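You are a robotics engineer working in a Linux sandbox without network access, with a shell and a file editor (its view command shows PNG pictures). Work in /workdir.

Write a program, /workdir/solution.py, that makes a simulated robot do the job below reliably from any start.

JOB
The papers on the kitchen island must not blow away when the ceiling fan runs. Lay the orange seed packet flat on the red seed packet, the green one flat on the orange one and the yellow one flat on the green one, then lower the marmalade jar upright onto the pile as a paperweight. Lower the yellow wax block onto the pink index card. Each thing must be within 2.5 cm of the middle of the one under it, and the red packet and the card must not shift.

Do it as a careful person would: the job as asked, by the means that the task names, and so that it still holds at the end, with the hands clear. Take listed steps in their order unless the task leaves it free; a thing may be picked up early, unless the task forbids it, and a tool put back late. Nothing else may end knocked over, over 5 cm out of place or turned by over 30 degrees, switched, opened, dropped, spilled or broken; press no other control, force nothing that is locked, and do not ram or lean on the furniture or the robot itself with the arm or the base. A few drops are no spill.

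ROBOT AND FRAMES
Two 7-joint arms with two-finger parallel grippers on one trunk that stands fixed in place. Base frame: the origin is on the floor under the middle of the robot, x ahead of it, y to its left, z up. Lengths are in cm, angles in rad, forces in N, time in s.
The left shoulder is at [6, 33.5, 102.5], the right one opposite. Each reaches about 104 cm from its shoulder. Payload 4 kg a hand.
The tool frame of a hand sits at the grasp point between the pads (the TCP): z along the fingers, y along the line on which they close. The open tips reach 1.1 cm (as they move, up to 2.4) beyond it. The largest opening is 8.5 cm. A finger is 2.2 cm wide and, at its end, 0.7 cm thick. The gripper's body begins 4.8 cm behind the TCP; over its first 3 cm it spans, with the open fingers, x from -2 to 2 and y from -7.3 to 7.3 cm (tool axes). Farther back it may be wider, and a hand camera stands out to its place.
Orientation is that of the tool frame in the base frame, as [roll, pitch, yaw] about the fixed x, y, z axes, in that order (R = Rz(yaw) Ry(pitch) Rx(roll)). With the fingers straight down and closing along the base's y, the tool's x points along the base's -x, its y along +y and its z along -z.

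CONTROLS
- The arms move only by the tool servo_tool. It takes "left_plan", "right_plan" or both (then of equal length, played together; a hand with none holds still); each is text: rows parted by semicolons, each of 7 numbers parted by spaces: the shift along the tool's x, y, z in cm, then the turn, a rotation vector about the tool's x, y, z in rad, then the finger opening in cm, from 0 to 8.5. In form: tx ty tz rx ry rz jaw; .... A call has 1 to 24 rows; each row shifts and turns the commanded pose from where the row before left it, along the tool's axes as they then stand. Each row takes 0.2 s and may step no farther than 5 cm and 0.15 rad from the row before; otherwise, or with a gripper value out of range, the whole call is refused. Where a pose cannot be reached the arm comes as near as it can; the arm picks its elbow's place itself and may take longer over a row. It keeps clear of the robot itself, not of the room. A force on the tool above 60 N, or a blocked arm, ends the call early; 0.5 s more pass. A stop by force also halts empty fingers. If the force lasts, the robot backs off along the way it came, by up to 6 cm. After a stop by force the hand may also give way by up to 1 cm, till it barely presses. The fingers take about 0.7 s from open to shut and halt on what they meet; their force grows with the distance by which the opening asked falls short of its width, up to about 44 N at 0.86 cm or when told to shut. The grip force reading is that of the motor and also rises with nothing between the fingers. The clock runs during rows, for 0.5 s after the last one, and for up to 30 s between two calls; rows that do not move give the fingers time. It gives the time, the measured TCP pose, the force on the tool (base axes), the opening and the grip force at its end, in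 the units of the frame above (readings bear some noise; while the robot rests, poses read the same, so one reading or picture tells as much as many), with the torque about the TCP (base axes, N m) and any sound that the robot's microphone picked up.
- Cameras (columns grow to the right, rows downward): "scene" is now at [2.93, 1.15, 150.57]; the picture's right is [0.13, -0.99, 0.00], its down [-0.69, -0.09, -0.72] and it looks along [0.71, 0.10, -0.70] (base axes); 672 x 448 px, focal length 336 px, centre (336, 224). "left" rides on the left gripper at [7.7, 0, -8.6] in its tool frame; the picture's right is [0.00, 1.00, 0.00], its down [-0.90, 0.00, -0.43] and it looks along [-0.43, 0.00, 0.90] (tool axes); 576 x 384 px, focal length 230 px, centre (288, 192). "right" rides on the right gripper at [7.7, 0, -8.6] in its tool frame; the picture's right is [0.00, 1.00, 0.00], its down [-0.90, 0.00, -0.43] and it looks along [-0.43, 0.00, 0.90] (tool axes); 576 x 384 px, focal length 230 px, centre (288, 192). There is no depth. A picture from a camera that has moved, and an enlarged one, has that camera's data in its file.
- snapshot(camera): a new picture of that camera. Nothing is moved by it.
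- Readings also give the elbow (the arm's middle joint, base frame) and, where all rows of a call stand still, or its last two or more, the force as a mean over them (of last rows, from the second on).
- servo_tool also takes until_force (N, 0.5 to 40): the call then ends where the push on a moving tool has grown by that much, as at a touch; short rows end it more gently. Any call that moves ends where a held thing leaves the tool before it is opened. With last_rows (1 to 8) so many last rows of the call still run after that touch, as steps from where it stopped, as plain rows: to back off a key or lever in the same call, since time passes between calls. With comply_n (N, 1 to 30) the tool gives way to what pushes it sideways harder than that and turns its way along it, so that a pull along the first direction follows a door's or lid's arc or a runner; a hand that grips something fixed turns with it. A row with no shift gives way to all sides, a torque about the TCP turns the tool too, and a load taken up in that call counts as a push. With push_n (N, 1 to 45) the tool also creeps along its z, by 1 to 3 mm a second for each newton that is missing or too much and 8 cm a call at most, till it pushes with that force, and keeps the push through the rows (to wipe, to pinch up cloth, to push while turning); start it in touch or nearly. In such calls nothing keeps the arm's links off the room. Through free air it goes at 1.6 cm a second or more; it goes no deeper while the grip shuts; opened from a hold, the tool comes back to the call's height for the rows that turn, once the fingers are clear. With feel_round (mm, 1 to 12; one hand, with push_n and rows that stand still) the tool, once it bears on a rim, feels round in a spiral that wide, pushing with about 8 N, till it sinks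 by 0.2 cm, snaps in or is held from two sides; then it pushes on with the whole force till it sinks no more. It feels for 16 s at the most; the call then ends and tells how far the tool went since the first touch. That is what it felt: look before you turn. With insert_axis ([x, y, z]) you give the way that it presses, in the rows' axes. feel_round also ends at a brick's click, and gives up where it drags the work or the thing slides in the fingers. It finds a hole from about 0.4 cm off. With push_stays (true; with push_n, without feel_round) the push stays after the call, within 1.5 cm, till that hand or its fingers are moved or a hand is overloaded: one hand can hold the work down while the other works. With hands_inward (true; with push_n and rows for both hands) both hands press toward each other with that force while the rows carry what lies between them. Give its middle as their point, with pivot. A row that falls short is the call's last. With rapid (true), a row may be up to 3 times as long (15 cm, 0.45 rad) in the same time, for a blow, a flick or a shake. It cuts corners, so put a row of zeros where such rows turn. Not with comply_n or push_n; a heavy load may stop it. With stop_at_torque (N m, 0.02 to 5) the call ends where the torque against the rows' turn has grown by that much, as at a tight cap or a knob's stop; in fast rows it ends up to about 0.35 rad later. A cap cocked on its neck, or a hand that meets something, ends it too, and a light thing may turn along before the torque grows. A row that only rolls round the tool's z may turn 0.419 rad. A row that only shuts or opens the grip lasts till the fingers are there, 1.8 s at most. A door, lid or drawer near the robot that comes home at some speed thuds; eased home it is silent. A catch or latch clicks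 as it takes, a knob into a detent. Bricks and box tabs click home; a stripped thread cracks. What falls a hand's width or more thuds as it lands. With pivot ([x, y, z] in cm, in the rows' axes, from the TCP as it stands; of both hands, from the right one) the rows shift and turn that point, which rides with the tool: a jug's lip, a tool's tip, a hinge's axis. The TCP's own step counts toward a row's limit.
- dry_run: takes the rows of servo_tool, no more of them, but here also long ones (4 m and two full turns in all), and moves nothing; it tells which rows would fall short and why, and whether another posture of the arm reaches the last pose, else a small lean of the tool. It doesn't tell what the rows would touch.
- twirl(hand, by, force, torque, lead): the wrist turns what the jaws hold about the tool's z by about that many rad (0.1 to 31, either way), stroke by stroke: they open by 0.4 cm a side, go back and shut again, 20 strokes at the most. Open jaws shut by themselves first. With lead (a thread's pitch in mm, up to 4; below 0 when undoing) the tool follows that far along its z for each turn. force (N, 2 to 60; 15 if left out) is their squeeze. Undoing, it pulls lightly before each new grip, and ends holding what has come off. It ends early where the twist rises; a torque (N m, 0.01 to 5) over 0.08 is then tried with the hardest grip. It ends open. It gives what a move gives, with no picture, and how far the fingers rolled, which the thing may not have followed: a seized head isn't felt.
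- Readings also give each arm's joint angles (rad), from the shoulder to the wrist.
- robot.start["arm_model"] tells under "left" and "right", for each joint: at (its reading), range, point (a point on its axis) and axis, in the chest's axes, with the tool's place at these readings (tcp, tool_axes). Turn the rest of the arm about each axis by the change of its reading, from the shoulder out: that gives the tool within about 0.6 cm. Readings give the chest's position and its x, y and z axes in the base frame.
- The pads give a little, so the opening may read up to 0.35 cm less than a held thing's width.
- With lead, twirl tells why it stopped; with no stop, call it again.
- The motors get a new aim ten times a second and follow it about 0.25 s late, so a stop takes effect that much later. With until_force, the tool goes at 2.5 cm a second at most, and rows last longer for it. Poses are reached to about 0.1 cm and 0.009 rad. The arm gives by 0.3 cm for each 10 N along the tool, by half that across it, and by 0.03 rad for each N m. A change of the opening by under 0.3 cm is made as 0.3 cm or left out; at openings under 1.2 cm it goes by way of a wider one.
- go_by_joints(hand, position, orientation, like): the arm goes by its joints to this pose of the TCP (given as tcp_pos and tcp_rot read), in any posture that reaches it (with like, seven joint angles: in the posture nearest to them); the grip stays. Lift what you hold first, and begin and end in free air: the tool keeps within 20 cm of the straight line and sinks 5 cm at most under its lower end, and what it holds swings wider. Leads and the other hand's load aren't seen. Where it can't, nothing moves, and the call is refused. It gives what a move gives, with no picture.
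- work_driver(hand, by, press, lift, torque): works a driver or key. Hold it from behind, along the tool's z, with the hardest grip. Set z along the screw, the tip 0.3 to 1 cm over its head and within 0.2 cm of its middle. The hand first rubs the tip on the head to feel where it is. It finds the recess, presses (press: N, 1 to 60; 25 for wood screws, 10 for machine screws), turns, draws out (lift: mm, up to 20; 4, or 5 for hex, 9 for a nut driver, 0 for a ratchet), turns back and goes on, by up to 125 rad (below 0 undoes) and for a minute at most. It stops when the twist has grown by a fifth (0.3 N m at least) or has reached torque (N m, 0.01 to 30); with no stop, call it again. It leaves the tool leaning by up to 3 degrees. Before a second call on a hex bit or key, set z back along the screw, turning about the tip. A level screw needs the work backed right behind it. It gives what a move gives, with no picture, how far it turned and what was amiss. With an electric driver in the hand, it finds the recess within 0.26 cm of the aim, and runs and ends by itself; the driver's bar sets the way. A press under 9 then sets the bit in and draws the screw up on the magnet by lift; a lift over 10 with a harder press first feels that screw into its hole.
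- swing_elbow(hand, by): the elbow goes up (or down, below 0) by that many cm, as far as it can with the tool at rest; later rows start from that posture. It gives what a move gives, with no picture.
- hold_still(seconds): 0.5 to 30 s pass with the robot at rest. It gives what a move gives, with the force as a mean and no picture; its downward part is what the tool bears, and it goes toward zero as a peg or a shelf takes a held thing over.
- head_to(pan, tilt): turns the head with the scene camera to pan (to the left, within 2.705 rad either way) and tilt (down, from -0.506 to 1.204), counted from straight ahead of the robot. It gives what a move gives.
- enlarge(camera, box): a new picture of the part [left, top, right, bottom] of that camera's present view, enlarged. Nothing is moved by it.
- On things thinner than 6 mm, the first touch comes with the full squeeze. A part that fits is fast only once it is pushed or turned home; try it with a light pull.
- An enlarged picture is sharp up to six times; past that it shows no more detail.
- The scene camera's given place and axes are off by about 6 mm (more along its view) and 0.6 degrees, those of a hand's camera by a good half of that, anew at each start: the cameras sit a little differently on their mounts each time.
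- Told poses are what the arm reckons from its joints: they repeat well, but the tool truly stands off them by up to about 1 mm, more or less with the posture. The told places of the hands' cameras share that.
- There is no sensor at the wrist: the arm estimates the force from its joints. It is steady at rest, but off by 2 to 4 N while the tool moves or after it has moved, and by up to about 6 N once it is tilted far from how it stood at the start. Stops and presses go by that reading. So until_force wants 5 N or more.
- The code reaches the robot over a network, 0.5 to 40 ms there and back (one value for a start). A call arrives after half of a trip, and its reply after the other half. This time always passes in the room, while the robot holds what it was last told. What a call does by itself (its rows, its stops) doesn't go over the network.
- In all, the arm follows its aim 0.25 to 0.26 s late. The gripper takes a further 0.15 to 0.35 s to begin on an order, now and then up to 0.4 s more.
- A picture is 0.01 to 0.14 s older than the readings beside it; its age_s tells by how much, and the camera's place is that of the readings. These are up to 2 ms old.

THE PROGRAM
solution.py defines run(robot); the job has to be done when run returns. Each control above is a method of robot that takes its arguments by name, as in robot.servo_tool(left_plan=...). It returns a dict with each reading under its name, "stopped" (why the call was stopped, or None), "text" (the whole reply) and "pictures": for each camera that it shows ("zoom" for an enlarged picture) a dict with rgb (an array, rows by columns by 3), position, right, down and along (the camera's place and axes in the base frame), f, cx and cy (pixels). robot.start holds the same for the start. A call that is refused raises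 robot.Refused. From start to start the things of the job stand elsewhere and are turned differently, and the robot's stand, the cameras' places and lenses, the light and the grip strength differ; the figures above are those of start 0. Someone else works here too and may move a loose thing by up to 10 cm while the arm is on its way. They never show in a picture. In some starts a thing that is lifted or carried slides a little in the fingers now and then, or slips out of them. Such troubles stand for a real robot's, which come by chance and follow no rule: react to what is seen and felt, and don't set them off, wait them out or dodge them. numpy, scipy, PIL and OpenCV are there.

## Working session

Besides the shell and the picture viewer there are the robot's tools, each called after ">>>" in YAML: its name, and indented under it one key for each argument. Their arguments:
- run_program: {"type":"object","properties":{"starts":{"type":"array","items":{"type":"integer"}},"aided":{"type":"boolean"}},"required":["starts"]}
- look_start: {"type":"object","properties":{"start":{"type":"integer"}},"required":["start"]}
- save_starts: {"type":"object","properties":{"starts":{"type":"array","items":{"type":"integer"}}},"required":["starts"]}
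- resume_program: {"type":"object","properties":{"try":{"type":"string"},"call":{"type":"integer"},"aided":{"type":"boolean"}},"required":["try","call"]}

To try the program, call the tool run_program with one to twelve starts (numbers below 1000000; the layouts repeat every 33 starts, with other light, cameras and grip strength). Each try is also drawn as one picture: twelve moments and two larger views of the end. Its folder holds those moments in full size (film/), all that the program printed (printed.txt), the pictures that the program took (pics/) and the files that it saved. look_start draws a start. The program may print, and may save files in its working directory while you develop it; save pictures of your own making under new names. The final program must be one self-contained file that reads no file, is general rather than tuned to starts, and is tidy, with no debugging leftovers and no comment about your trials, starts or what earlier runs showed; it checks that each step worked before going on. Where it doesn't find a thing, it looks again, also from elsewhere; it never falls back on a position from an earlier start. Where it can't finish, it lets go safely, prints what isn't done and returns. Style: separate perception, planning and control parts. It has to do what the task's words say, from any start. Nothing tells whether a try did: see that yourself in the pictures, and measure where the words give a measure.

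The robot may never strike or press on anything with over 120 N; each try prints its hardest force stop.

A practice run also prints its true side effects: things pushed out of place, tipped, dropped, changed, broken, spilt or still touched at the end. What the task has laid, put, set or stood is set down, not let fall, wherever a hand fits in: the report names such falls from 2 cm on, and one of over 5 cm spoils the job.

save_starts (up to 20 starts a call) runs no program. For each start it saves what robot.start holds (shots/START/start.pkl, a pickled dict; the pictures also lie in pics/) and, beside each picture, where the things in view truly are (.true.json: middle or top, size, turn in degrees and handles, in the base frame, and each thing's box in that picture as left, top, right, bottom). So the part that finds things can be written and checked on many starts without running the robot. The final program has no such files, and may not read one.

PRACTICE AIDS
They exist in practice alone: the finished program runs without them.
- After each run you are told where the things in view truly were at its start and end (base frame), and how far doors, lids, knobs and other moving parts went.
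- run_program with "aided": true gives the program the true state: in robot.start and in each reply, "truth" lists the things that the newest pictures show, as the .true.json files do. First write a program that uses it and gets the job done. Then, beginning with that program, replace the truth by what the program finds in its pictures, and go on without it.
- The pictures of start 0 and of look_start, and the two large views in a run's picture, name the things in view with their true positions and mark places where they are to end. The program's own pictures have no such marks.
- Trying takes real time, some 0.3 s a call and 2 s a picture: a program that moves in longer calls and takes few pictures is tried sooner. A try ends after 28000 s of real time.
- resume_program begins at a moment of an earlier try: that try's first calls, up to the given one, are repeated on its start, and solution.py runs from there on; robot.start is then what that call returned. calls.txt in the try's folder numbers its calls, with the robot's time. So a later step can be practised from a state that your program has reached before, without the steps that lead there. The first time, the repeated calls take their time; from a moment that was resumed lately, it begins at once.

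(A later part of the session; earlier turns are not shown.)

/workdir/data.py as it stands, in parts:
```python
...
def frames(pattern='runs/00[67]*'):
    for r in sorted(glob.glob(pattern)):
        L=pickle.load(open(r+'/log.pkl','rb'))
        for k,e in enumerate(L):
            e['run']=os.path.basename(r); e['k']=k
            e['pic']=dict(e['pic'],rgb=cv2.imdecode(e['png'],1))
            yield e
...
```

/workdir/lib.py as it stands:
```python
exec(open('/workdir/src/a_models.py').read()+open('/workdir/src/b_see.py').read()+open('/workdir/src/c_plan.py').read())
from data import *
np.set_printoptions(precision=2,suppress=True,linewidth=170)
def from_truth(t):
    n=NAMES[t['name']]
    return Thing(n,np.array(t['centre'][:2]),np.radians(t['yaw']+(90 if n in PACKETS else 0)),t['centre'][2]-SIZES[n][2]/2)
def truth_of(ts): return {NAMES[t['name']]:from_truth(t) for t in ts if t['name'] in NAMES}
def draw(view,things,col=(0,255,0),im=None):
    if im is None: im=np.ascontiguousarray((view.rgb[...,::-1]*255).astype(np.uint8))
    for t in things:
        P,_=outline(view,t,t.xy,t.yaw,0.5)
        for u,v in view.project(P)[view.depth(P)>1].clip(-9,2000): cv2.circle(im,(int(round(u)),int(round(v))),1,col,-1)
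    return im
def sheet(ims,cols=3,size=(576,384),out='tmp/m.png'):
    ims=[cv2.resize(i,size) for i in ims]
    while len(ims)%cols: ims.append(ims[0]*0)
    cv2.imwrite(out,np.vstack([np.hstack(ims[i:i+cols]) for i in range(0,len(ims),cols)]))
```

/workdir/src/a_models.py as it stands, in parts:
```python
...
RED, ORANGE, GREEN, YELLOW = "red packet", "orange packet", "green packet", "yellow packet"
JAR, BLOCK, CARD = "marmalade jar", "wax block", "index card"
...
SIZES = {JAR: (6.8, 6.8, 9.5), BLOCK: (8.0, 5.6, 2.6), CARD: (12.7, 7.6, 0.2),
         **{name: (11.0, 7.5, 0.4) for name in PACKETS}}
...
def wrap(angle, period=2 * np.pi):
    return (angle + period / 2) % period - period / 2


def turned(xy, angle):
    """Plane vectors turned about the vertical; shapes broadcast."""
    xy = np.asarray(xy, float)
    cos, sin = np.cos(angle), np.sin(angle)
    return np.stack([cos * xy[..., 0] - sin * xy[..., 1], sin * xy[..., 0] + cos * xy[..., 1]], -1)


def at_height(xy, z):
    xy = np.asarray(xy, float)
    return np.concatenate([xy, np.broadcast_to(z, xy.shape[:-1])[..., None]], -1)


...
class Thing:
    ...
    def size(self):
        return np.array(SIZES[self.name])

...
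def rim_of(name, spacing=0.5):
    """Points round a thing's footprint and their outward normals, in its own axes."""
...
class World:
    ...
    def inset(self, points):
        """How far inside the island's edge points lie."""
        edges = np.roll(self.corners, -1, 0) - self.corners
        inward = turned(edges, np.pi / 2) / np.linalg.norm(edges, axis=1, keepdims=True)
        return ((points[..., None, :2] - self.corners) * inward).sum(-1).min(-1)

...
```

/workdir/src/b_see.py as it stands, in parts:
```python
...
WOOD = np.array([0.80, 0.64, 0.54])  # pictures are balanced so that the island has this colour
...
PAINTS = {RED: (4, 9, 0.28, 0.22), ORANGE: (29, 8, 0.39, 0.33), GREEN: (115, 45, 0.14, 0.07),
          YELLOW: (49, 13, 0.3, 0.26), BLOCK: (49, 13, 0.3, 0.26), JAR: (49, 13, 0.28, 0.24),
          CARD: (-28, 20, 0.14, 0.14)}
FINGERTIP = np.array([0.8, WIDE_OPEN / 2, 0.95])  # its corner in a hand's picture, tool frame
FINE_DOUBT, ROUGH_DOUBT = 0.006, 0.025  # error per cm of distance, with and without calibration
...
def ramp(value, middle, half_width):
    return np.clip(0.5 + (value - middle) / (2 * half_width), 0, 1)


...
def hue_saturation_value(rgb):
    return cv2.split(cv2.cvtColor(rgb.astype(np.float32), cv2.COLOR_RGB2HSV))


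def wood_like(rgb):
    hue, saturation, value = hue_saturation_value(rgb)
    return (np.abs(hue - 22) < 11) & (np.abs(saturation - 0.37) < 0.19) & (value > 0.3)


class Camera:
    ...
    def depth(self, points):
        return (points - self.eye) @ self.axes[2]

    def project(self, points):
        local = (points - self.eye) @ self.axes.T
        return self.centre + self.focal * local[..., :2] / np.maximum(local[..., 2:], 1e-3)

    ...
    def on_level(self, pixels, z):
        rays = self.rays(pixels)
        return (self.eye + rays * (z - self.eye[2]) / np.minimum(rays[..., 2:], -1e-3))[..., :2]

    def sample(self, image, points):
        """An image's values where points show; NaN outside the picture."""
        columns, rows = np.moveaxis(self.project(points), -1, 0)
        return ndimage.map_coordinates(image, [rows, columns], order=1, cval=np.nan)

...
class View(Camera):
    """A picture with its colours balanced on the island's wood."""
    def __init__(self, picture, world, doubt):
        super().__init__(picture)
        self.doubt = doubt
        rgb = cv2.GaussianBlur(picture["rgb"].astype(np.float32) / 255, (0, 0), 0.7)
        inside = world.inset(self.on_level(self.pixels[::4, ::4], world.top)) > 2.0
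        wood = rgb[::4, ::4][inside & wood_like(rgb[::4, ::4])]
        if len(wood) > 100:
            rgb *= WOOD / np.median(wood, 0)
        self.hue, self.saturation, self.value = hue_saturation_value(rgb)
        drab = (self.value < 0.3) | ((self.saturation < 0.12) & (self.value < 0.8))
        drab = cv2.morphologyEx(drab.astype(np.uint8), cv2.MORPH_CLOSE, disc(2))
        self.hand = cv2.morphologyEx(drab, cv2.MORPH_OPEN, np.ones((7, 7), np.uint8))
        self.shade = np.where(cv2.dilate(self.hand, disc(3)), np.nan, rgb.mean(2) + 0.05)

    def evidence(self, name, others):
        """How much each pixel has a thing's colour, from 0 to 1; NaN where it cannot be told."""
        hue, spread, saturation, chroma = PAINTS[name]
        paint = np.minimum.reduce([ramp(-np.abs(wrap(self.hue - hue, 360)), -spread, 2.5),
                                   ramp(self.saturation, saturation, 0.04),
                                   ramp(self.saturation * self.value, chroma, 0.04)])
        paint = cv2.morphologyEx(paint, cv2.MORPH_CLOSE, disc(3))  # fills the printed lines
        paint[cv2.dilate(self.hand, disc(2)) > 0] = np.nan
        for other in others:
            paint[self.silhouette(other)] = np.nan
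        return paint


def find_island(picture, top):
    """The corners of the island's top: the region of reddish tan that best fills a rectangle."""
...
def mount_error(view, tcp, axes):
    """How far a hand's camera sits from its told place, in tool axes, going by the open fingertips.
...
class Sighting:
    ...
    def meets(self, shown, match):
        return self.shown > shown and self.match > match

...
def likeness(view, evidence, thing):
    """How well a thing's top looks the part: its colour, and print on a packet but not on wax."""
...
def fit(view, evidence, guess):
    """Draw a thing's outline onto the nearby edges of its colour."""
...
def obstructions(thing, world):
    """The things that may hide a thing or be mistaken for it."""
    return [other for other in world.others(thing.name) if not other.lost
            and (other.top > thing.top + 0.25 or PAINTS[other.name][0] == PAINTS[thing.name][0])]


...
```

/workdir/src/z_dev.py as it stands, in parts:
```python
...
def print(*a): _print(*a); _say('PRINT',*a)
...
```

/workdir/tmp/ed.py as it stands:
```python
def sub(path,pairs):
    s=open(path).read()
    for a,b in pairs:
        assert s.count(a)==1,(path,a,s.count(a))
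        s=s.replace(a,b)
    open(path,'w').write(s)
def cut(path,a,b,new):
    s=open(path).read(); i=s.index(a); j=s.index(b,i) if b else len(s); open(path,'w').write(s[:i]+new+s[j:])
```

```bash
cd /workdir; cat data.py; cat tmp/vis.py; cat tmp/ed.py; sed -n '/line_up yellow packet (61/,/in_place True yellow/p' runs/009_start70/trace.txt | cut -c1-200
```

```text
import pickle,glob,json,cv2,numpy as np,os
NAMES={'carrot seed packet':'orange packet','tomato seed packet':'red packet','bean seed packet':'green packet','corn seed packet':'yellow packet','marmalade jar':'marmalade jar','beeswax block':'wax block','batch card':'index card'}
def frames(pattern='runs/00[67]*'):
    for r in sorted(glob.glob(pattern)):
        L=pickle.load(open(r+'/log.pkl','rb'))
        for k,e in enumerate(L):
            e['run']=os.path.basename(r); e['k']=k
            e['pic']=dict(e['pic'],rgb=cv2.imdecode(e['png'],1))
            yield e
def proj(p,P):
    D=np.asarray(P,float)-p['position']
    return np.stack([D@p['right'],D@p['down']],-1)/(D@p['along'])[...,None]*p['f']+[p['cx'],p['cy']],D@p['along']
import sys; sys.path.insert(0,'.')
from lib import *
ims=[]
for a in sys.argv[1:]:
    r,k,n=a.split(':'); n=[x for x in SIZES if x.startswith(n)][0]
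    L=pickle.load(open(f'runs/{r}/log.pkl','rb')); e=L[int(k)]; dec=lambda e:dict(e['pic'],rgb=cv2.imdecode(e['png'],1))
    w=World(e['world']['top'],e['world']['corners'],{m:Thing(m,b['xy'],b['yaw'],b['z']) for m,b in e['world']['things'].items()})
    v=View(dec(e),w,.006); t=w.things.get(n) or Thing(n,np.zeros(2),0,88.); ev=v.evidence(n,obstructions(t,w)); S=fit(v,ev,t)
    print(a,S, 'likeness',likeness(v,ev,S.thing),[(s.thing.xy,round(s.shown,2),round(s.match,2)) for s in search(v,ev,t,w.places(.8))])
    im=np.ascontiguousarray(dec(e)['rgb'][...,::-1]); ims+=[im,draw(v,[S.thing],(0,0,255),draw(v,[t],im=np.repeat((np.nan_to_num(ev,nan=.5)*255).astype(np.uint8)[...,None],3,2)))]
sheet(ims,2 if len(ims)<6 else 4,(576,384) if len(ims)<6 else (420,280))

def sub(path,pairs):
    s=open(path).read()
    for a,b in pairs:
        assert s.count(a)==1,(path,a,s.count(a))
        s=s.replace(a,b)
    open(path,'w').write(s)
def cut(path,a,b,new):
    s=open(path).read(); i=s.index(a); j=s.index(b,i) if b else len(s); open(path,'w').write(s[:i]+new+s[j:])
 111.6 line_up yellow packet (61.14 -1.89 1.39 h-0 t15) cost 1.7 level 0.0
 112.9 glide 1 l (61.14 -1.89 3.59 h-0 t15) err [-0.01  0.05 -0.04] F [0.3, 0.2, -0.4] w 8.48 g 0 
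 118.7 feel_down True low 0.79 l (61.05 -1.87 1.31 h-0 t15) err [0. 0. 0.] F [-1.4, 1.0, 2.3] w 8.53 g 1
 120.8 set_jaws 6.8 l (61.05 -1.87 1.31 h-0 t15) err [ 0.03 -0.02  0.39] F [-2.0, 1.8, 4.7] w 7.49 g 28
 121.7 glide 1 l (61.05 -1.87 3.51 h-0 t15) err [-0.03  0.05 -0.04] F [-1.1, 0.3, 0.3] w 7.49 g 28 
 121.7 look #21 l mar(0.4) wax(0.3) ind(0.2) red(0.3) yel*(0.1) ora(0.2) gre(0.2)
 121.7 check_load yellow packet off [ 0.11 -0.03] turn -0 drop 1.71
 125.7 glide 3 l (52.35 3.53 5.10 h-76 t15) err [0. 0. 0.] F [-0.1, 0.4, 1.3] w 6.76 g 0 stopped in row 18 (left hand): the held thing left the tool; the commanded pose is now the measured one
 125.7 PRINT Setback: the yellow packet slipped out of the fingers
 127.6 set_jaws 8.5 l (52.35 3.53 5.10 h-76 t15) err [ 0.    0.01 -0.02] F [-0.3, 0.3, 1.5] w 8.53 g 0
 129.3 glide 1 l (47.63 6.58 17.99 h-33 t14) err [-0.05  0.05  0.05] F [-0.9, 0.4, -0.4] w 8.53 g 0 
 129.3 look #22 l mar(0.4) wax(0.3) ind*(0.3) red(0.3) ora(0.2) gre*(0.4) yel*(0.2) MOVED 1.2 [53.44  3.78] z1.2
 129.3 in_place False yellow packet 2.83 [53.44  3.78]
 129.3 DETOUR None
 129.3 look #23 l mar(0.4) wax(0.3) ind*(0.3) red(0.3) ora(0.2) gre*(0.4) yel*(0.2)
 134.6 glide 1 l (53.44 3.78 5.76 h-105 t0) err [-0.02 -0.01 -0.05] F [-0.4, -0.6, 0.1] w 8.53 g 0 
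 134.6 look #24 l mar(0.4) wax(0.3) ind(0.3) red(0.3) ora(0.2) gre*(0.3) yel*(0.1)
 137.6 set_jaws 3.0 l (53.44 3.78 5.76 h-105 t0) err [-0.03 -0.01 -0.02] F [-0.4, -0.6, 0.1] w 2.99 g 0
 143.1 feel_down True low 3.26 l (53.40 3.75 3.85 h-105 t0) err [0. 0. 0.] F [0.1, 0.2, 2.6] w 2.99 g 0
 144.8 glide 2 l (54.11 1.88 3.70 h-105 t0) err [0.03 0.12 0.14] F [-0.7, 1.7, 5.5] w 3.04 g 0 
 145.9 glide 1 l (54.11 1.88 6.20 h-105 t0) err [-0.05  0.   -0.07] F [-0.7, -0.3, -1.5] w 2.99 g 0 
 148.0 set_jaws 8.5 l (54.11 1.88 6.20 h-105 t0) err [-0.05  0.   -0.07] F [-0.6, -0.4, -1.4] w 8.53 g 0
 148.0 slide SLID yellow packet
 150.5 glide 1 l (48.96 5.26 17.99 h-33 t16) err [-0.08  0.06 -0.1 ] F [0.5, -1.2, -1.2] w 8.53 g 0 
 150.5 look #25 l mar(0.4) wax(0.3) ind*(0.2) red(0.3) ora(0.2) gre(0.3) yel*(0.2)
 150.5 in_place False yellow packet 3.59 [54.15  2.03]
 150.5 look #26 l mar(0.4) wax(0.3) ind*(0.2) red(0.3) ora(0.2) gre(0.3) yel*(0.2)
 153.6 glide 1 l (55.84 -2.49 4.54 h-69 t0) err [ 0.04  0.02 -0.1 ] F [0.1, 0.4, 0.3] w 8.53 g 0 
 153.6 look #27 l mar(0.4) wax(0.3) ind*(0.4) red(0.3) ora(0.2) gre(0.3) yel*(0.2)
 155.8 glide 1 l (55.87 -2.71 4.95 h-69 t30) err [ 0.01  0.02 -0.09] F [-2.1, -0.7, 0.2] w 8.53 g 0 
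 155.8 look #28 l mar(0.4) wax(0.3) ind*(0.2) red(0.3) ora(0.2) gre(0.3) yel*(0.2)
 155.8 can_follow True 
 155.8 line_up yellow packet (55.79 -2.56 1.55 h-69 t30) cost 3.6 level 0.0
 157.1 glide 1 l (55.79 -2.56 4.95 h-69 t30) err [ 0.03  0.04 -0.01] F [-4.4, 0.6, -0.1] w 8.53 g 0 
 163.7 feel_down True low 0.95 l (55.86 -2.65 1.89 h-69 t30) err [0. 0. 0.] F [-2.4, 0.5, 2.5] w 8.53 g 0
 165.8 set_jaws 6.8 l (55.86 -2.65 1.89 h-69 t30) err [-0.11 -0.11  0.28] F [-3.2, -0.8, 4.1] w 7.51 g 27
 166.7 glide 1 l (55.86 -2.65 4.09 h-69 t30) err [-0.07  0.12 -0.06] F [-0.7, 0.4, 1.2] w 7.51 g 27 
 166.7 look #29 l mar(0.4) wax(0.3) ind*(0.2) red(0.3) ora(0.2) gre(0.3) yel(0.5)
 166.7 check_load yellow packet off [-4.97  0.  ] turn 0 drop 1.78
 168.7 glide 2 l (51.22 -1.98 5.17 h-84 t30) err [-0.02  0.06  0.01] F [-0.9, -0.3, 1.3] w 7.51 g 27 
 168.7 look #30 l mar(0.4) wax(0.3) ind*(0.2) red(0.3) ora(0.2) gre(0.3) yel(0.5)
 168.7 check_load yellow packet off [-4.97  0.  ] turn 0 drop 1.78
 169.5 glide 1 l (51.22 -1.98 5.17 h-84 t30) err [-0.02  0.06  0.01] F [-0.9, -0.3, 1.4] w 7.51 g 26 
 174.1 feel_down True low 2.17 l (51.20 -1.93 3.02 h-84 t30) err [0. 0. 0.] F [-1.6, -0.6, 2.8] w 7.51 g 27
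 174.8 glide 1 l (51.20 -1.93 3.14 h-84 t30) err [ 0.    0.01 -0.08] F [-1.2, -1.1, 1.5] w 7.51 g 26 
 176.7 set_jaws 8.5 l (51.20 -1.93 3.14 h-84 t30) err [ 0.    0.01 -0.08] F [-1.4, -0.9, 0.6] w 8.48 g 0
 177.6 glide 1 l (51.20 -1.93 4.95 h-84 t30) err [ 0.    0.02 -0.01] F [-1.5, -1.0, -0.2] w 8.48 g 0 
 179.7 glide 1 l (46.38 1.85 17.99 h-38 t16) err [-0.04  0.08 -0.04] F [-0.7, 1.0, 0.3] w 8.48 g 0 
 180.6 glide 1 l (46.26 5.99 17.99 h-34 t14) err [-0.07  0.02 -0.07] F [-2.5, -0.8, -0.2] w 8.48 g 0 
 180.6 look #31 l mar(0.4) wax(0.3) ind*(0.3) red(0.3) ora(0.2) gre(0.3) yel*(0.2)
 180.6 in_place True yellow packet 0.94 [50.97  2.06]
```

```bash
cd /workdir; cat > tmp/col.py <<'E'
import sys; sys.path.insert(0,'.')
from lib import *
import collections
def starts():
    for d in sorted(glob.glob('shots/*')):
        s=pickle.load(open(d+'/start.pkl','rb'))
        T={}
        for c in ['scene','left','right']: T.update(truth_of(json.load(open(f'{d}/pics/000_{c}.true.json'))['things']))
        P=np.array([t.xy for t in T.values()]); lo=P.min(0)-5; hi=P.max(0)+5
        corners=np.array([[lo[0],lo[1]],[hi[0],lo[1]],[hi[0],hi[1]],[lo[0],hi[1]]])
        for c in ['scene','left','right']: yield d[6:],c,s['pictures'][c],World(88.,corners,dict(T))
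if __name__=='__main__':
  R=collections.defaultdict(list)
  for s,c,p,w in starts():
    v=View(p,w,.02); raw=p['rgb'].astype(float)
    wood=raw[(w.inset(v.on_level(v.pixels,88.))>2)&wood_like(raw/255)]
    if len(wood)<1600: continue
    R['wood'].append((s,c[0],*np.median(wood,0),(wood[:,0]>250).mean()))
    if c=='scene': continue
    for n,t in w.things.items():
        rim,nr=rim_of(n,1.0); P=at_height(t.xy+turned(nr*1.6 if n==JAR else rim*(1-3.2/t.size[:2]),t.yaw),t.top)
        if (v.depth(P)<3).any(): continue
        ev=v.evidence(n,obstructions(t,w)); ok=np.isfinite(v.sample(ev,P))
        if ok.mean()<.7: continue
        u=v.project(P[ok]).round().astype(int); ix=(u[:,1].clip(0,v.shape[0]-1),u[:,0].clip(0,v.shape[1]-1))
        R[n].append((s,c[0],np.median(wrap(v.hue[ix]-PAINTS[n][0],360))+PAINTS[n][0],np.median(v.saturation[ix]),np.median(v.value[ix]),np.median(raw[ix][:,0]),np.median(wood[:,0]),np.mean(ev[ix])))
  for n,r in R.items():
    A=np.array([x[2:] for x in r]); print(n,len(A)); print(np.percentile(A,[0,2,50,98,100],axis=0))
    if n!='wood':
        for k in np.argsort(A[:,-1])[:4]: print('   ',r[k][:2],A[k])
    else:
        for k in np.argsort(-A[:,0])[:8]: print('   ',r[k][:2],A[k])
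E
python3 tmp/col.py
```

```text
wood 359
[[144.   106.    74.     0.  ]
 [154.   115.16  89.16   0.  ]
 [201.   154.   125.     0.  ]
 [246.   190.   157.84   0.31]
 [255.   199.   176.     0.85]]
    ('28', 'r') [255.   195.   156.     0.85]
    ('1049', 's') [252.   190.   152.     0.55]
    ('1068', 's') [251.   188.   151.     0.51]
    ('1010', 's') [251.   190.   146.     0.53]
    ('1002', 'r') [251.   195.   162.     0.56]
    ('20', 'r') [248.   179.   140.     0.37]
    ('1072', 'r') [248.   199.   176.     0.39]
    ('1079', 'l') [246.  186.  139.    0.3]
orange packet 164
[[ 22.99   0.44   0.79 169.   144.     0.72]
 [ 23.74   0.47   0.82 180.63 153.     0.76]
 [ 29.11   0.65   0.92 232.   200.5    1.  ]
 [ 34.16   0.85   0.99 255.   245.74   1.  ]
 [ 34.63   0.92   1.   255.   255.     1.  ]]
    ('1056', 'l') [ 23.45   0.44   0.82 253.   245.     0.72]
    ('1044', 'l') [ 23.63   0.47   0.89 240.   215.     0.72]
    ('26', 'r') [ 30.3    0.59   0.89 178.   161.     0.74]
    ('1071', 'l') [ 24.7    0.44   0.84 243.   232.     0.76]
wax block 136
[[ 41.43   0.16   0.38  75.   144.     0.  ]
 [ 42.25   0.44   0.82 190.7  155.4    1.  ]
 [ 44.89   0.59   0.94 239.   202.     1.  ]
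 [ 52.57   0.7    1.07 255.   246.6    1.  ]
 [215.59   0.71   1.09 255.   255.     1.  ]]
    ('1024', 'r') [215.59   0.16   0.38  75.   206.     0.  ]
    ('0', 'l') [ 47.98   0.5    0.85 255.   239.     1.  ]
    ('1', 'r') [ 44.37   0.57   0.9  243.   217.     1.  ]
    ('0', 'r') [ 44.44   0.53   0.9  228.   203.     1.  ]
red packet 189
[[ -0.71   0.39   0.74 141.5  144.     0.59]
 [ -0.28   0.43   0.75 149.   153.     0.72]
 [  2.61   0.56   0.8  201.5  202.     0.97]
 [  8.25   0.8    0.85 251.24 246.     1.  ]
 [ 10.71   0.84   0.87 255.   251.     1.  ]]
    ('1007', 'r') [  2.42   0.66   0.75 190.5  204.     0.59]
    ('22', 'l') [  5.68   0.41   0.84 220.   209.     0.6 ]
    ('1076', 'l') [  6.44   0.48   0.83 237.   228.     0.64]
    ('1029', 'r') [  4.37   0.79   0.78 149.   154.     0.7 ]
yellow packet 139
[[ 43.56   0.39   0.8  187.5  144.     0.63]
 [ 44.9    0.44   0.83 193.66 153.52   0.95]
 [ 48.17   0.64   0.94 240.   202.     1.  ]
 [ 53.26   0.81   1.07 255.   241.96   1.  ]
 [ 55.22   0.85   1.12 255.   255.     1.  ]]
    ('14', 'r') [ 49.09   0.39   0.84 255.   241.     0.63]
    ('1037', 'r') [ 52.91   0.51   0.95 255.   214.     0.92]
    ('1042', 'l') [ 43.56   0.4    0.85 244.   228.     0.95]
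    ('1020', 'l') [ 45.45   0.53   0.9  229.5  203.     0.95]
index card 162
[[-53.74   0.21   0.8  187.   144.     0.27]
 [-43.59   0.23   0.82 190.66 153.     0.8 ]
 [-29.39   0.31   0.94 237.5  201.     1.  ]
 [-19.37   0.35   1.07 254.39 246.     1.  ]
 [-18.3    0.36   1.11 255.   255.     1.  ]]
    ('1038', 'l') [-51.43   0.24   0.98 252.5  206.     0.27]
    ('1079', 'l') [-53.74   0.21   0.83 253.   246.     0.3 ]
    ('1074', 'l') [-30.22   0.32   1.   229.   180.     0.75]
    ('1014', 'l') [-33.9    0.31   1.11 209.5  152.     0.79]
green packet 118
[[ 97.43   0.22   0.54  54.5  152.     0.74]
 [100.29   0.28   0.55  61.67 156.     0.99]
 [114.31   0.41   0.58  92.5  201.     1.  ]
 [124.5    0.51   0.68 136.94 245.66   1.  ]
 [126.34   0.52   0.72 148.5  246.     1.  ]]
    ('1001', 'l') [102.58   0.33   0.65 143.5  224.     0.74]
    ('1060', 'l') [102.73   0.48   0.57 103.   195.     0.8 ]
    ('27', 'r') [122.84   0.22   0.72 128.   184.     0.98]
    ('25', 'r') [123.22   0.35   0.67  84.   156.     1.  ]
marmalade jar 64
[[ 38.77   0.16   0.36  59.   152.     0.  ]
 [ 39.06   0.37   0.52 118.6  154.52   0.86]
 [ 41.56   0.78   0.63 156.   200.5    1.  ]
 [ 47.99   0.87   1.01 254.74 244.7    1.  ]
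 [220.03   0.89   1.05 255.   251.     1.  ]]
    ('1030', 'l') [220.03   0.16   0.36  59.   156.     0.  ]
    ('1005', 'l') [ 43.15   0.64   0.69 130.5  156.     0.84]
    ('1048', 'l') [ 44.08   0.35   0.99 255.   206.     0.9 ]
    ('1020', 'l') [ 39.82   0.82   0.58 145.5  203.     0.95]
```

```bash
cd /workdir; cat tmp/ev2.py; python3 - <<'E'
import pickle
L=pickle.load(open('runs/007_start1/log.pkl','rb')); print(L[5].keys()); print(L[5]['world'])
E
```

```text
# replay logged pictures through the whole perception, with the job's bookkeeping imitated
import sys; sys.path.insert(0,'.')
from lib import *
import time
class L:
    def picture(s,cam,box=None): return s.e['pic']
class A:
    def measured_frame(s): return s.f
bad=[];errs={};tt=[]
for e in frames(sys.argv[1] if len(sys.argv)>1 else 'runs/00[67]*'):
    if e['k']==0: w=World(); link=L(); eyes=Eyes(link,w); last=None
    link.e=e; s=e['cam']; T=truth_of(e['read']['truth'])
    if e['k']==1: w.corners=find_island(e['pic'],88.)
    if s=='scene' and e['box'] is None: continue
    held=next((l['name'] for l in e['loads'].values()),None)
    if last and held!=last:
        b=e['world']['things'][last]; w.lay(Thing(last,b['xy'],b['yaw'],88.,1.0))
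    if held:
        b=e['world']['things'][held]; w.things[held]=Thing(held,b['xy'],b['yaw'],b['z']-e['world']['top']+88)
    last=held; t0=time.time()
    if s=='scene': seen=eyes.take_in(View(e['pic'],w,HEAD_DOUBT))
    else:
        a=A(); a.side=s; a.opening=e['opening'][s]; a.f=(np.array(e['read'][s+'_tcp_pos']),Rotation.from_euler('xyz',e['read'][s+'_tcp_rot']).as_matrix())
        seen=eyes.look(a,held)
    tt.append(time.time()-t0)
    msg=[]
    for n in SIZES:
        if n not in w.things: msg.append('unknown '+n); continue
        t=w.things[n]
        if t.lost: msg.append('lost '+n); continue
        if n in T:
            d=np.linalg.norm(t.xy-T[n].xy)
            if d>max(0.5,2.2*t.doubt) or abs(t.z-T[n].z)>.6: msg.append('%s off %.1f dz %.1f doubt %.1f %s'%(n,d,t.z-T[n].z,t.doubt,'seen' if n in seen else ''))
    if s!='scene':
        tgt=held or min(T,key=lambda n:np.linalg.norm(T[n].xy-e['pose'][s][:2])-T[n].top)
        if tgt not in seen and np.linalg.norm(T[tgt].xy-e['pose'][s][:2])<10: msg.append('UNSEEN '+tgt+(' held' if held else ''))
    if msg: print('%s:%d'%(e['run'],e['k']),s[0],'; '.join(msg))
print(np.percentile(tt,[50,90,100]))
dict_keys(['cam', 'box', 'pic', 'png', 'read', 'world', 'loads', 'done', 'pose', 'opening'])
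{'top': np.float64(88.01107693278371), 'corners': array([[ 53.3, -40.8],
       [ 92.1, -40.8],
       [ 92.1,  31.5],
       [ 53.3,  31.5]]), 'things': {'orange packet': {'name': 'orange packet', 'xy': array([81.3, 26.5]), 'yaw': np.float64(0.0), 'z': np.float64(88.01107693278371), 'close_up': True}, 'red packet': {'name': 'red packet', 'xy': array([58.3, 18.6]), 'yaw': np.float64(1.5707963267948966), 'z': np.float64(88.01107693278371), 'close_up': True}, 'green packet': {'name': 'green packet', 'xy': array([76.8, 17.8]), 'yaw': np.float64(0.0), 'z': np.float64(88.01107693278371), 'close_up': True}, 'yellow packet': {'name': 'yellow packet', 'xy': array([83.4, -7.8]), 'yaw': np.float64(0.0), 'z': np.float64(88.01107693278371), 'close_up': True}, 'marmalade jar': {'name': 'marmalade jar', 'xy': array([87.1,  3.9]), 'yaw': np.float64(0.20943951023931956), 'z': np.float64(87.96107693278371), 'close_up': True}, 'wax block': {'name': 'wax block', 'xy': array([ 59.6, -35.8]), 'yaw': np.float64(-0.4188790204786391), 'z': np.float64(88.01107693278371), 'close_up': True}, 'index card': {'name': 'index card', 'xy': array([ 70.2, -33.4]), 'yaw': np.float64(1.5882496193148399), 'z': np.float64(88.01107693278371), 'close_up': True}}}
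```

```bash
cd /workdir; cat > tmp/ev3.py <<'E'
# stateless check of follow_things on logged pictures under other exposures
import sys; sys.path.insert(0,'.')
from lib import *
import collections
from multiprocessing import Pool
def expose(rgb,wood_raw,target,cast=(1,1,1)):
    return np.clip(rgb.astype(np.float32)*target/wood_raw*np.array(cast),0,255).astype(np.uint8)
def ref(e):
    w=e['world']
    if 'truth' in e['read']:
        T=truth_of(e['read']['truth']); W=World(88.,e['corners'],T)
    else: W=World(w['top'],w['corners'],{m:Thing(**b) for m,b in w['things'].items()})
    return W
def one(run):
    out=[]; errs={'left':[],'right':[]}; corners=None; wr={}
    for e in frames(run):
        s=e['cam']
        if s=='scene':
            if e['box'] is None and e['k']<3: corners=find_island(e['pic'],88.)
            continue
        e['corners']=corners; W=ref(e)
        tcp=np.array(e['read'][s+'_tcp_pos']); ax=Rotation.from_euler('xyz',e['read'][s+'_tcp_rot']).as_matrix()
        v=View(e['pic'],W,.006); raw=e['pic']['rgb']
        if s not in wr: wr[s]=np.median(raw[(W.inset(v.on_level(v.pixels,88.))>2)&wood_like(raw/255)][:,0])
        if e['opening'][s]==8.5:
            m=mount_error(v,tcp,ax)
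            if m is not None: errs[s].append(m)
        if not errs[s] or e['k']%STEP: continue
        for target in TARGETS:
            if target and (wr[s]>225): continue
            v=View(dict(e['pic'],rgb=expose(raw,wr[s],target) if target else raw),W,.006); v.eye+=ax@np.median(errs[s],0)
            for n,t in W.things.items():
                if t.doubt>.55 or t.top>v.eye[2]-4 or np.linalg.norm(t.xy-tcp[:2])>25: continue
                ev=v.evidence(n,obstructions(t,W)); S=fit(v,ev,t)
                if S.shown>.5: out.append((target,n,S.meets(.3,.8),likeness(v,ev,t)<.4,np.linalg.norm(S.thing.xy-t.xy) if 'truth' in e['read'] else np.nan,'%s:%d:%s'%(e['run'],e['k'],n[:3]),S.match))
    return out
TARGETS=eval(sys.argv[1]); STEP=int(sys.argv[2])
R=sum(Pool(2).map(one,sorted(sum((glob.glob(p) for p in sys.argv[3:]),[]))),[])
for target in TARGETS:
    print('target',target)
    for n in SIZES:
        r=[x for x in R if x[0]==target and x[1]==n]
        if not r: continue
        er=[x[4] for x in r if x[2] and np.isfinite(x[4])] or [0]
        print('  %-14s n %3d seen %.2f lost %.2f err %s'%(n,len(r),np.mean([x[2] for x in r]),np.mean([x[3] and not x[2] for x in r]),np.percentile(er,[50,95,100])),' '.join(x[5] for x in sorted(r,key=lambda x:x[6])[:3] if not x[2]))
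E
time python3 tmp/ev3.py "[0,235,255,275]" 2 'runs/007*' 'runs/009*'
```

```text
target 0
  marmalade jar  n  53 seen 0.87 lost 0.00 err [0.08 0.21 0.31] 007_start28:12:mar 007_start28:16:mar 007_start14:16:mar
  wax block      n  71 seen 0.97 lost 0.03 err [0.08 0.24 0.36] 009_start86:30:wax 009_start69:14:wax
  index card     n  87 seen 0.98 lost 0.01 err [0.11 0.27 0.45] 009_start69:14:ind 009_start69:6:ind
  red packet     n  24 seen 1.00 lost 0.00 err [0.14 0.33 0.41] 
  orange packet  n  72 seen 0.99 lost 0.00 err [0.09 0.25 0.29] 007_start6:10:ora
  green packet   n  75 seen 0.99 lost 0.00 err [0.1  0.25 0.39] 009_start70:26:gre
  yellow packet  n  95 seen 0.99 lost 0.01 err [0.1  0.26 0.45] 009_start69:6:yel
target 235
  marmalade jar  n  47 seen 0.77 lost 0.00 err [0.07 0.22 0.31] 009_start69:6:mar 007_start3:14:mar 007_start28:12:mar
  wax block      n  56 seen 0.86 lost 0.09 err [0.09 0.26 0.34] 009_start69:14:wax 009_start69:30:wax 009_start86:30:wax
  index card     n  76 seen 0.83 lost 0.13 err [0.12 0.27 0.46] 009_start69:14:ind 009_start72:20:ind 009_start72:16:ind
  red packet     n  22 seen 1.00 lost 0.00 err [0.12 0.22 0.25] 
  orange packet  n  64 seen 0.89 lost 0.02 err [0.1  0.24 0.29] 009_start69:26:ora 009_start69:16:ora 009_start69:22:ora
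  green packet   n  65 seen 0.98 lost 0.00 err [0.1  0.25 0.39] 009_start70:26:gre
  yellow packet  n  81 seen 0.84 lost 0.05 err [0.1  0.24 0.27] 009_start69:6:yel 009_start69:30:yel 009_start77:20:yel
target 255
  marmalade jar  n  48 seen 0.67 lost 0.00 err [0.08 0.23 0.31] 009_start69:34:mar 007_start28:16:mar 007_start28:12:mar
  wax block      n  56 seen 0.71 lost 0.16 err [0.08 0.24 0.26] 009_start69:14:wax 009_start69:30:wax 009_start69:40:wax
  index card     n  76 seen 0.55 lost 0.26 err [0.08 0.18 0.19] 007_start2:6:ind 009_start69:14:ind 009_start72:20:ind
  red packet     n  21 seen 1.00 lost 0.00 err [0.13 0.23 0.25] 
  orange packet  n  64 seen 0.73 lost 0.14 err [0.1  0.26 0.29] 009_start69:26:ora 009_start72:12:ora 009_start86:16:ora
  green packet   n  65 seen 0.98 lost 0.00 err [0.1  0.26 0.39] 009_start70:26:gre
  yellow packet  n  81 seen 0.75 lost 0.10 err [0.1  0.24 0.27] 009_start69:6:yel 009_start69:30:yel 009_start75:6:yel
target 275
  marmalade jar  n  50 seen 0.44 lost 0.02 err [0.09 0.2  0.21] 009_start75:14:mar 009_start70:8:mar 007_start28:16:mar
  wax block      n  56 seen 0.71 lost 0.16 err [0.1  0.24 0.28] 009_start69:40:wax 009_start72:20:wax 009_start86:30:wax
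  index card     n  76 seen 0.39 lost 0.50 err [0.12 0.31 0.45] 007_start2:6:ind 009_start72:20:ind 007_start20:8:ind
  red packet     n  22 seen 1.00 lost 0.00 err [0.12 0.23 0.25] 
  orange packet  n  64 seen 0.47 lost 0.23 err [0.08 0.21 0.22] 007_start2:6:ora 009_start69:26:ora 009_start72:12:ora
  green packet   n  64 seen 0.98 lost 0.00 err [0.11 0.26 0.39] 009_start70:26:gre
  yellow packet  n  79 seen 0.71 lost 0.13 err [0.11 0.23 0.3 ] 007_start25:14:yel 007_start11:20:yel 009_start69:30:yel
real	0m35.301s
user	1m1.161s
sys	0m0.742s
```

```bash
cd /workdir; python3 - <<'E'
import sys; sys.path.insert(0,'tmp')
from ed import *
sub('src/b_see.py',[
("""        if len(wood) > 100:
            rgb *= WOOD / np.median(wood, 0)
        self.hue, self.saturation, self.value = hue_saturation_value(rgb)
        drab = (self.value < 0.3) | ((self.saturation < 0.12) & (self.value < 0.8))
""","""        overexposed = ramp(rgb[..., 0], 0.965, 0.015)
        if len(wood) > 100:
            rgb *= WOOD / np.median(wood, 0)
        _, saturation, value = self.plain = hue_saturation_value(rgb)
        brightest = np.maximum(1.14 * rgb[..., 1:].max(2), BRIGHT_RED)
        rgb[..., 0] += overexposed * np.maximum(brightest - rgb[..., 0], 0)
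        self.restored = hue_saturation_value(rgb)
        drab = (value < 0.3) | ((saturation < 0.12) & (value < 0.8) & (overexposed == 0))
"""),
("""        hue, spread, saturation, chroma = PAINTS[name]
        paint = np.minimum.reduce([ramp(-np.abs(wrap(self.hue - hue, 360)), -spread, 2.5),
                                   ramp(self.saturation, saturation, 0.04),
                                   ramp(self.saturation * self.value, chroma, 0.04)])
""","""        middle, spread, least_saturation, least_chroma = PAINTS[name]
        hue, saturation, value = self.plain if name == RED else self.restored
        paint = np.minimum.reduce([ramp(-np.abs(wrap(hue - middle, 360)), -spread, 2.5),
                                   ramp(saturation, least_saturation, 0.04),
                                   ramp(saturation * value, least_chroma, 0.04)])
"""),
("FINGERTIP = ","BRIGHT_RED = 0.95  # the red channel of the light paints, which overexposure cuts off first\nFINGERTIP = ")])
E
time python3 tmp/ev3.py "[0,235,255,275]" 2 'runs/007*' 'runs/009*'
```

```text
target 0
  marmalade jar  n  53 seen 0.79 lost 0.00 err [0.12 0.31 0.32] 007_start28:14:mar 007_start28:18:mar 007_start28:12:mar
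  wax block      n  71 seen 0.90 lost 0.06 err [0.08 0.25 0.36] 009_start86:30:wax 007_start6:26:wax 007_start6:20:wax
  index card     n  87 seen 1.00 lost 0.00 err [0.11 0.27 0.45] 
  red packet     n  24 seen 1.00 lost 0.00 err [0.14 0.33 0.41] 
  orange packet  n  72 seen 0.97 lost 0.00 err [0.09 0.21 0.29] 007_start6:10:ora 007_start6:4:ora
  green packet   n  75 seen 0.99 lost 0.00 err [0.1  0.25 0.39] 009_start70:26:gre
  yellow packet  n  95 seen 0.98 lost 0.00 err [0.11 0.26 0.45] 007_start28:26:yel 007_start20:20:yel
target 235
  marmalade jar  n  47 seen 0.72 lost 0.02 err [0.13 0.26 0.31] 007_start28:14:mar 007_start28:10:mar 007_start28:18:mar
  wax block      n  56 seen 0.96 lost 0.02 err [0.1  0.26 0.38] 009_start86:30:wax 009_start91:34:wax
  index card     n  75 seen 1.00 lost 0.00 err [0.12 0.29 0.45] 
  red packet     n  22 seen 1.00 lost 0.00 err [0.12 0.22 0.25] 
  orange packet  n  64 seen 0.98 lost 0.02 err [0.1  0.25 0.29] 007_start28:4:ora
  green packet   n  65 seen 0.98 lost 0.00 err [0.1  0.25 0.39] 009_start70:26:gre
  yellow packet  n  81 seen 0.98 lost 0.00 err [0.11 0.23 0.27] 009_start70:18:yel 009_start91:30:yel
target 255
  marmalade jar  n  48 seen 0.60 lost 0.06 err [0.12 0.24 0.31] 007_start28:10:mar 007_start28:14:mar 007_start28:18:mar
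  wax block      n  55 seen 0.96 lost 0.02 err [0.09 0.25 0.38] 009_start86:30:wax 009_start75:32:wax
  index card     n  75 seen 1.00 lost 0.00 err [0.12 0.29 0.45] 
  red packet     n  21 seen 1.00 lost 0.00 err [0.13 0.23 0.25] 
  orange packet  n  64 seen 0.98 lost 0.02 err [0.1  0.28 0.29] 007_start28:4:ora
  green packet   n  65 seen 0.98 lost 0.00 err [0.1  0.26 0.39] 009_start70:26:gre
  yellow packet  n  81 seen 0.90 lost 0.01 err [0.11 0.25 0.27] 009_start70:18:yel 007_start4:14:yel 009_start70:26:yel
target 275
  marmalade jar  n  48 seen 0.27 lost 0.19 err [0.06 0.3  0.34] 007_start28:10:mar 007_start28:14:mar 007_start28:18:mar
  wax block      n  55 seen 0.82 lost 0.02 err [0.12 0.28 0.37] 009_start86:30:wax 007_start1:32:wax 007_start4:28:wax
  index card     n  76 seen 0.97 lost 0.01 err [0.12 0.26 0.45] 009_start70:18:ind 007_start4:24:ind
  red packet     n  22 seen 1.00 lost 0.00 err [0.12 0.23 0.25] 
  orange packet  n  64 seen 0.91 lost 0.03 err [0.12 0.29 0.32] 007_start28:4:ora 009_start69:26:ora 009_start75:14:ora
  green packet   n  65 seen 0.98 lost 0.00 err [0.1  0.26 0.39] 009_start70:26:gre
  yellow packet  n  81 seen 0.80 lost 0.02 err [0.12 0.29 0.43] 009_start70:18:yel 007_start4:14:yel 009_start70:26:yel
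real	0m46.867s
user	1m22.307s
sys	0m0.648s
```

```bash
cd /workdir; python3 tmp/vis.py 007_start6:26:wax 007_start28:14:mar 007_start6:10:ora 007_start28:26:yel 009_start70:18:yel 007_start14:16:mar | cut -c1-330
```

```text
007_start6:26:wax Sighting(thing=Thing(name='wax block', xy=array([68.93, -2.07]), yaw=np.float64(0.9821763371420625), z=np.float64(88.00493886390356), doubt=np.float64(1.6673343566856742)), shown=np.float64(1.0), match=np.float64(0.0)) likeness 6.491171e-06 []
007_start28:14:mar Sighting(thing=Thing(name='marmalade jar', xy=array([85.99, 33.05]), yaw=np.float64(1.6406094968746694), z=np.float64(88.02493886390356), doubt=np.float64(0.20273340125894634)), shown=np.float64(1.0), match=np.float64(0.5006633802901866)) likeness 0.7176175 [(array([85.99, 33.04]), np.float64(1.0), np.float64(
007_start6:10:ora Sighting(thing=Thing(name='orange packet', xy=array([57.08, 17.58]), yaw=np.float64(-0.30120685634771505), z=np.float64(88.40493886390355), doubt=np.float64(0.627763335667791)), shown=np.float64(0.918918918918919), match=np.float64(0.17505276729078853)) likeness 0.39678627 [(array([54.89, 16.24]), np.float64(0.
007_start28:26:yel Sighting(thing=Thing(name='yellow packet', xy=array([68.15, 13.51]), yaw=np.float64(0.12331827006601664), z=np.float64(91.07493886390355), doubt=np.float64(0.22634113464486494)), shown=np.float64(0.6891891891891891), match=np.float64(0.4867364495408301)) likeness 0.95475227 [(array([68.15, 13.51]), np.float64(
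009_start70:18:yel Sighting(thing=Thing(name='yellow packet', xy=array([61.16, -2.44]), yaw=np.float64(-0.0009233858418798167), z=np.float64(87.99107693278371), doubt=np.float64(0.3273430858919618)), shown=np.float64(0.5945945945945946), match=np.float64(1.0)) likeness 1.0 [(array([61.16, -2.44]), np.float64(0.59), np.float64(1.
007_start14:16:mar Sighting(thing=Thing(name='marmalade jar', xy=array([49.11,  8.94]), yaw=np.float64(1.8849555921538752), z=np.float64(87.98493886390357), doubt=np.float64(0.5551465552352891)), shown=np.float64(0.5581395348837209), match=np.float64(0.625)) likeness 1.0 [(array([49.09,  8.96]), np.float64(0.56), np.float64(0.62
```

View /workdir/tmp/m.png

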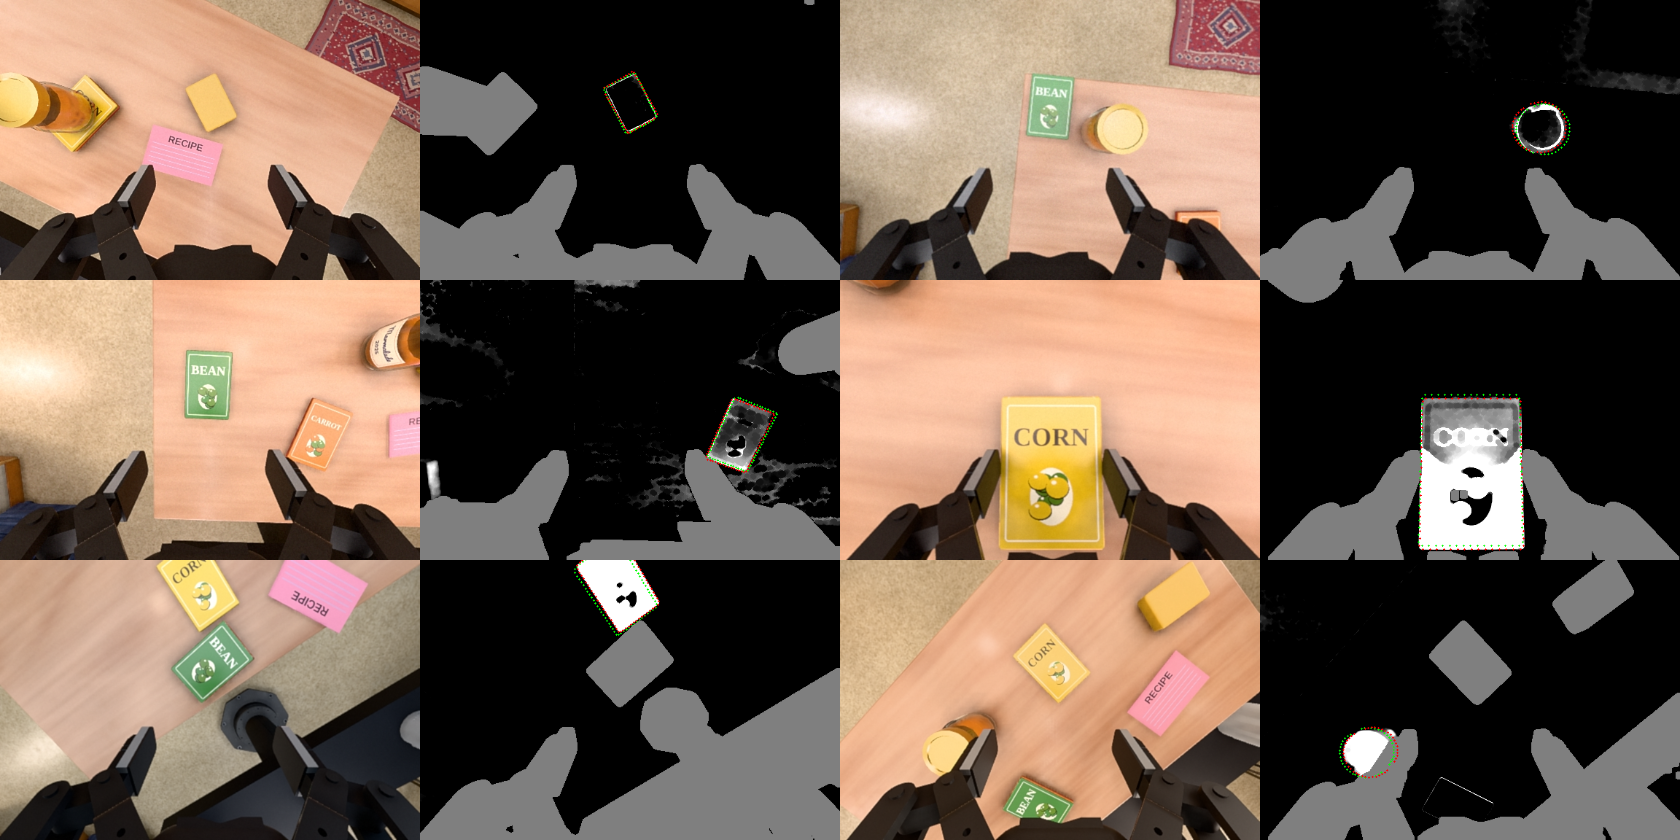

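```bash
cd /workdir; python3 - <<'E'
import sys; sys.path.insert(0,'tmp')
from ed import *
cut('src/b_see.py',"        _, saturation, value = self.plain","        drab = cv2.morphologyEx(drab.astype","""        self.hue, self.saturation, self.value = hue_saturation_value(rgb)
        # Where the red channel is cut off, the true hue lies between the read one and a redder one.
        redder = rgb.copy()
        redder[..., 0] = np.maximum(1.16 * rgb[..., 1:].max(2), np.maximum(rgb[..., 0], BRIGHT_RED))
        self.hue_leeway = overexposed * wrap(hue_saturation_value(redder)[0] - self.hue, 360)
        drab = (self.value < 0.3) | ((self.saturation < 0.12) & (self.value < 0.8) & (overexposed == 0))
""")
cut('src/b_see.py',"        middle, spread, least_saturation","        paint = cv2.morphologyEx(paint","""        hue, spread, saturation, chroma = PAINTS[name]
        miss = wrap(hue - self.hue, 360)
        if name != RED:
            miss -= np.clip(miss, np.minimum(self.hue_leeway, 0), np.maximum(self.hue_leeway, 0))
        paint = np.minimum.reduce([ramp(-np.abs(miss), -spread, 2.5),
                                   ramp(self.saturation, saturation, 0.04),
                                   ramp(self.saturation * self.value, chroma, 0.04)])
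""")
sub('src/b_see.py',[("BRIGHT_RED = 0.95","BRIGHT_RED = 0.9")])
sub('tmp/ev3.py',[("S.match))","S.match,max([likeness(v,v.evidence(m,[]),t) for m in (RED,ORANGE,YELLOW,CARD) if PAINTS[m][0]!=PAINTS[n][0]]) if n!=JAR and S.meets(.5,.8) else 0))"),
("np.percentile(er,[50,95,100])),","np.percentile(er,[50,95,100])),'conf %.2f'%np.mean([x[7]>.6 for x in r]),")])
E
time python3 tmp/ev3.py "[0,235,255,275]" 2 'runs/007*' 'runs/009*'
```

```text
target 0
  marmalade jar  n  53 seen 0.89 lost 0.00 err [0.08 0.21 0.31] conf 0.00 007_start28:12:mar 007_start28:16:mar 007_start14:16:mar
  wax block      n  71 seen 0.99 lost 0.01 err [0.08 0.24 0.36] conf 0.04 009_start86:30:wax
  index card     n  87 seen 1.00 lost 0.00 err [0.11 0.27 0.45] conf 0.00 
  red packet     n  24 seen 1.00 lost 0.00 err [0.14 0.33 0.41] conf 0.00 
  orange packet  n  72 seen 0.99 lost 0.00 err [0.09 0.25 0.29] conf 0.00 007_start6:10:ora
  green packet   n  75 seen 0.99 lost 0.00 err [0.1  0.25 0.39] conf 0.00 009_start70:26:gre
  yellow packet  n  95 seen 1.00 lost 0.00 err [0.1  0.26 0.45] conf 0.00 
target 235
  marmalade jar  n  47 seen 0.83 lost 0.00 err [0.07 0.21 0.31] conf 0.00 007_start28:12:mar 007_start28:16:mar 009_start91:6:mar
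  wax block      n  56 seen 0.98 lost 0.02 err [0.09 0.26 0.34] conf 0.00 009_start86:30:wax
  index card     n  76 seen 0.99 lost 0.00 err [0.12 0.27 0.46] conf 0.01 009_start72:16:ind
  red packet     n  22 seen 1.00 lost 0.00 err [0.12 0.22 0.25] conf 0.00 
  orange packet  n  64 seen 0.98 lost 0.00 err [0.1  0.23 0.29] conf 0.11 009_start69:26:ora
  green packet   n  65 seen 0.98 lost 0.00 err [0.1  0.25 0.39] conf 0.00 009_start70:26:gre
  yellow packet  n  81 seen 1.00 lost 0.00 err [0.1  0.23 0.27] conf 0.00 
target 255
  marmalade jar  n  48 seen 0.83 lost 0.00 err [0.08 0.21 0.31] conf 0.00 007_start28:16:mar 007_start28:12:mar 009_start69:34:mar
  wax block      n  56 seen 0.98 lost 0.02 err [0.09 0.25 0.31] conf 0.00 009_start86:30:wax
  index card     n  76 seen 0.89 lost 0.00 err [0.12 0.24 0.46] conf 0.01 009_start70:18:ind 007_start4:24:ind 007_start4:14:ind
  red packet     n  21 seen 1.00 lost 0.00 err [0.13 0.23 0.25] conf 0.00 
  orange packet  n  64 seen 0.95 lost 0.00 err [0.1  0.25 0.29] conf 0.30 009_start69:26:ora 007_start2:6:ora 009_start70:12:ora
  green packet   n  65 seen 0.98 lost 0.00 err [0.1  0.26 0.39] conf 0.00 009_start70:26:gre
  yellow packet  n  81 seen 0.99 lost 0.00 err [0.1  0.23 0.27] conf 0.00 009_start69:30:yel
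target 275
  marmalade jar  n  50 seen 0.62 lost 0.00 err [0.12 0.23 0.29] conf 0.00 009_start70:8:mar 007_start28:16:mar 007_start28:12:mar
  wax block      n  56 seen 0.93 lost 0.02 err [0.09 0.22 0.28] conf 0.00 009_start86:30:wax 009_start72:24:wax 009_start72:20:wax
  index card     n  75 seen 0.64 lost 0.09 err [0.12 0.23 0.45] conf 0.00 009_start70:18:ind 009_start70:28:ind 007_start4:14:ind
  red packet     n  22 seen 1.00 lost 0.00 err [0.12 0.23 0.25] conf 0.00 
  orange packet  n  64 seen 0.83 lost 0.05 err [0.11 0.29 0.31] conf 0.28 009_start69:26:ora 009_start75:14:ora 009_start86:16:ora
  green packet   n  65 seen 0.98 lost 0.00 err [0.11 0.26 0.39] conf 0.00 009_start70:26:gre
  yellow packet  n  81 seen 0.94 lost 0.00 err [0.1  0.22 0.3 ] conf 0.00 009_start70:18:yel 009_start91:18:yel 009_start69:32:yel
real	1m1.117s
user	1m48.276s
sys	0m0.563s
```

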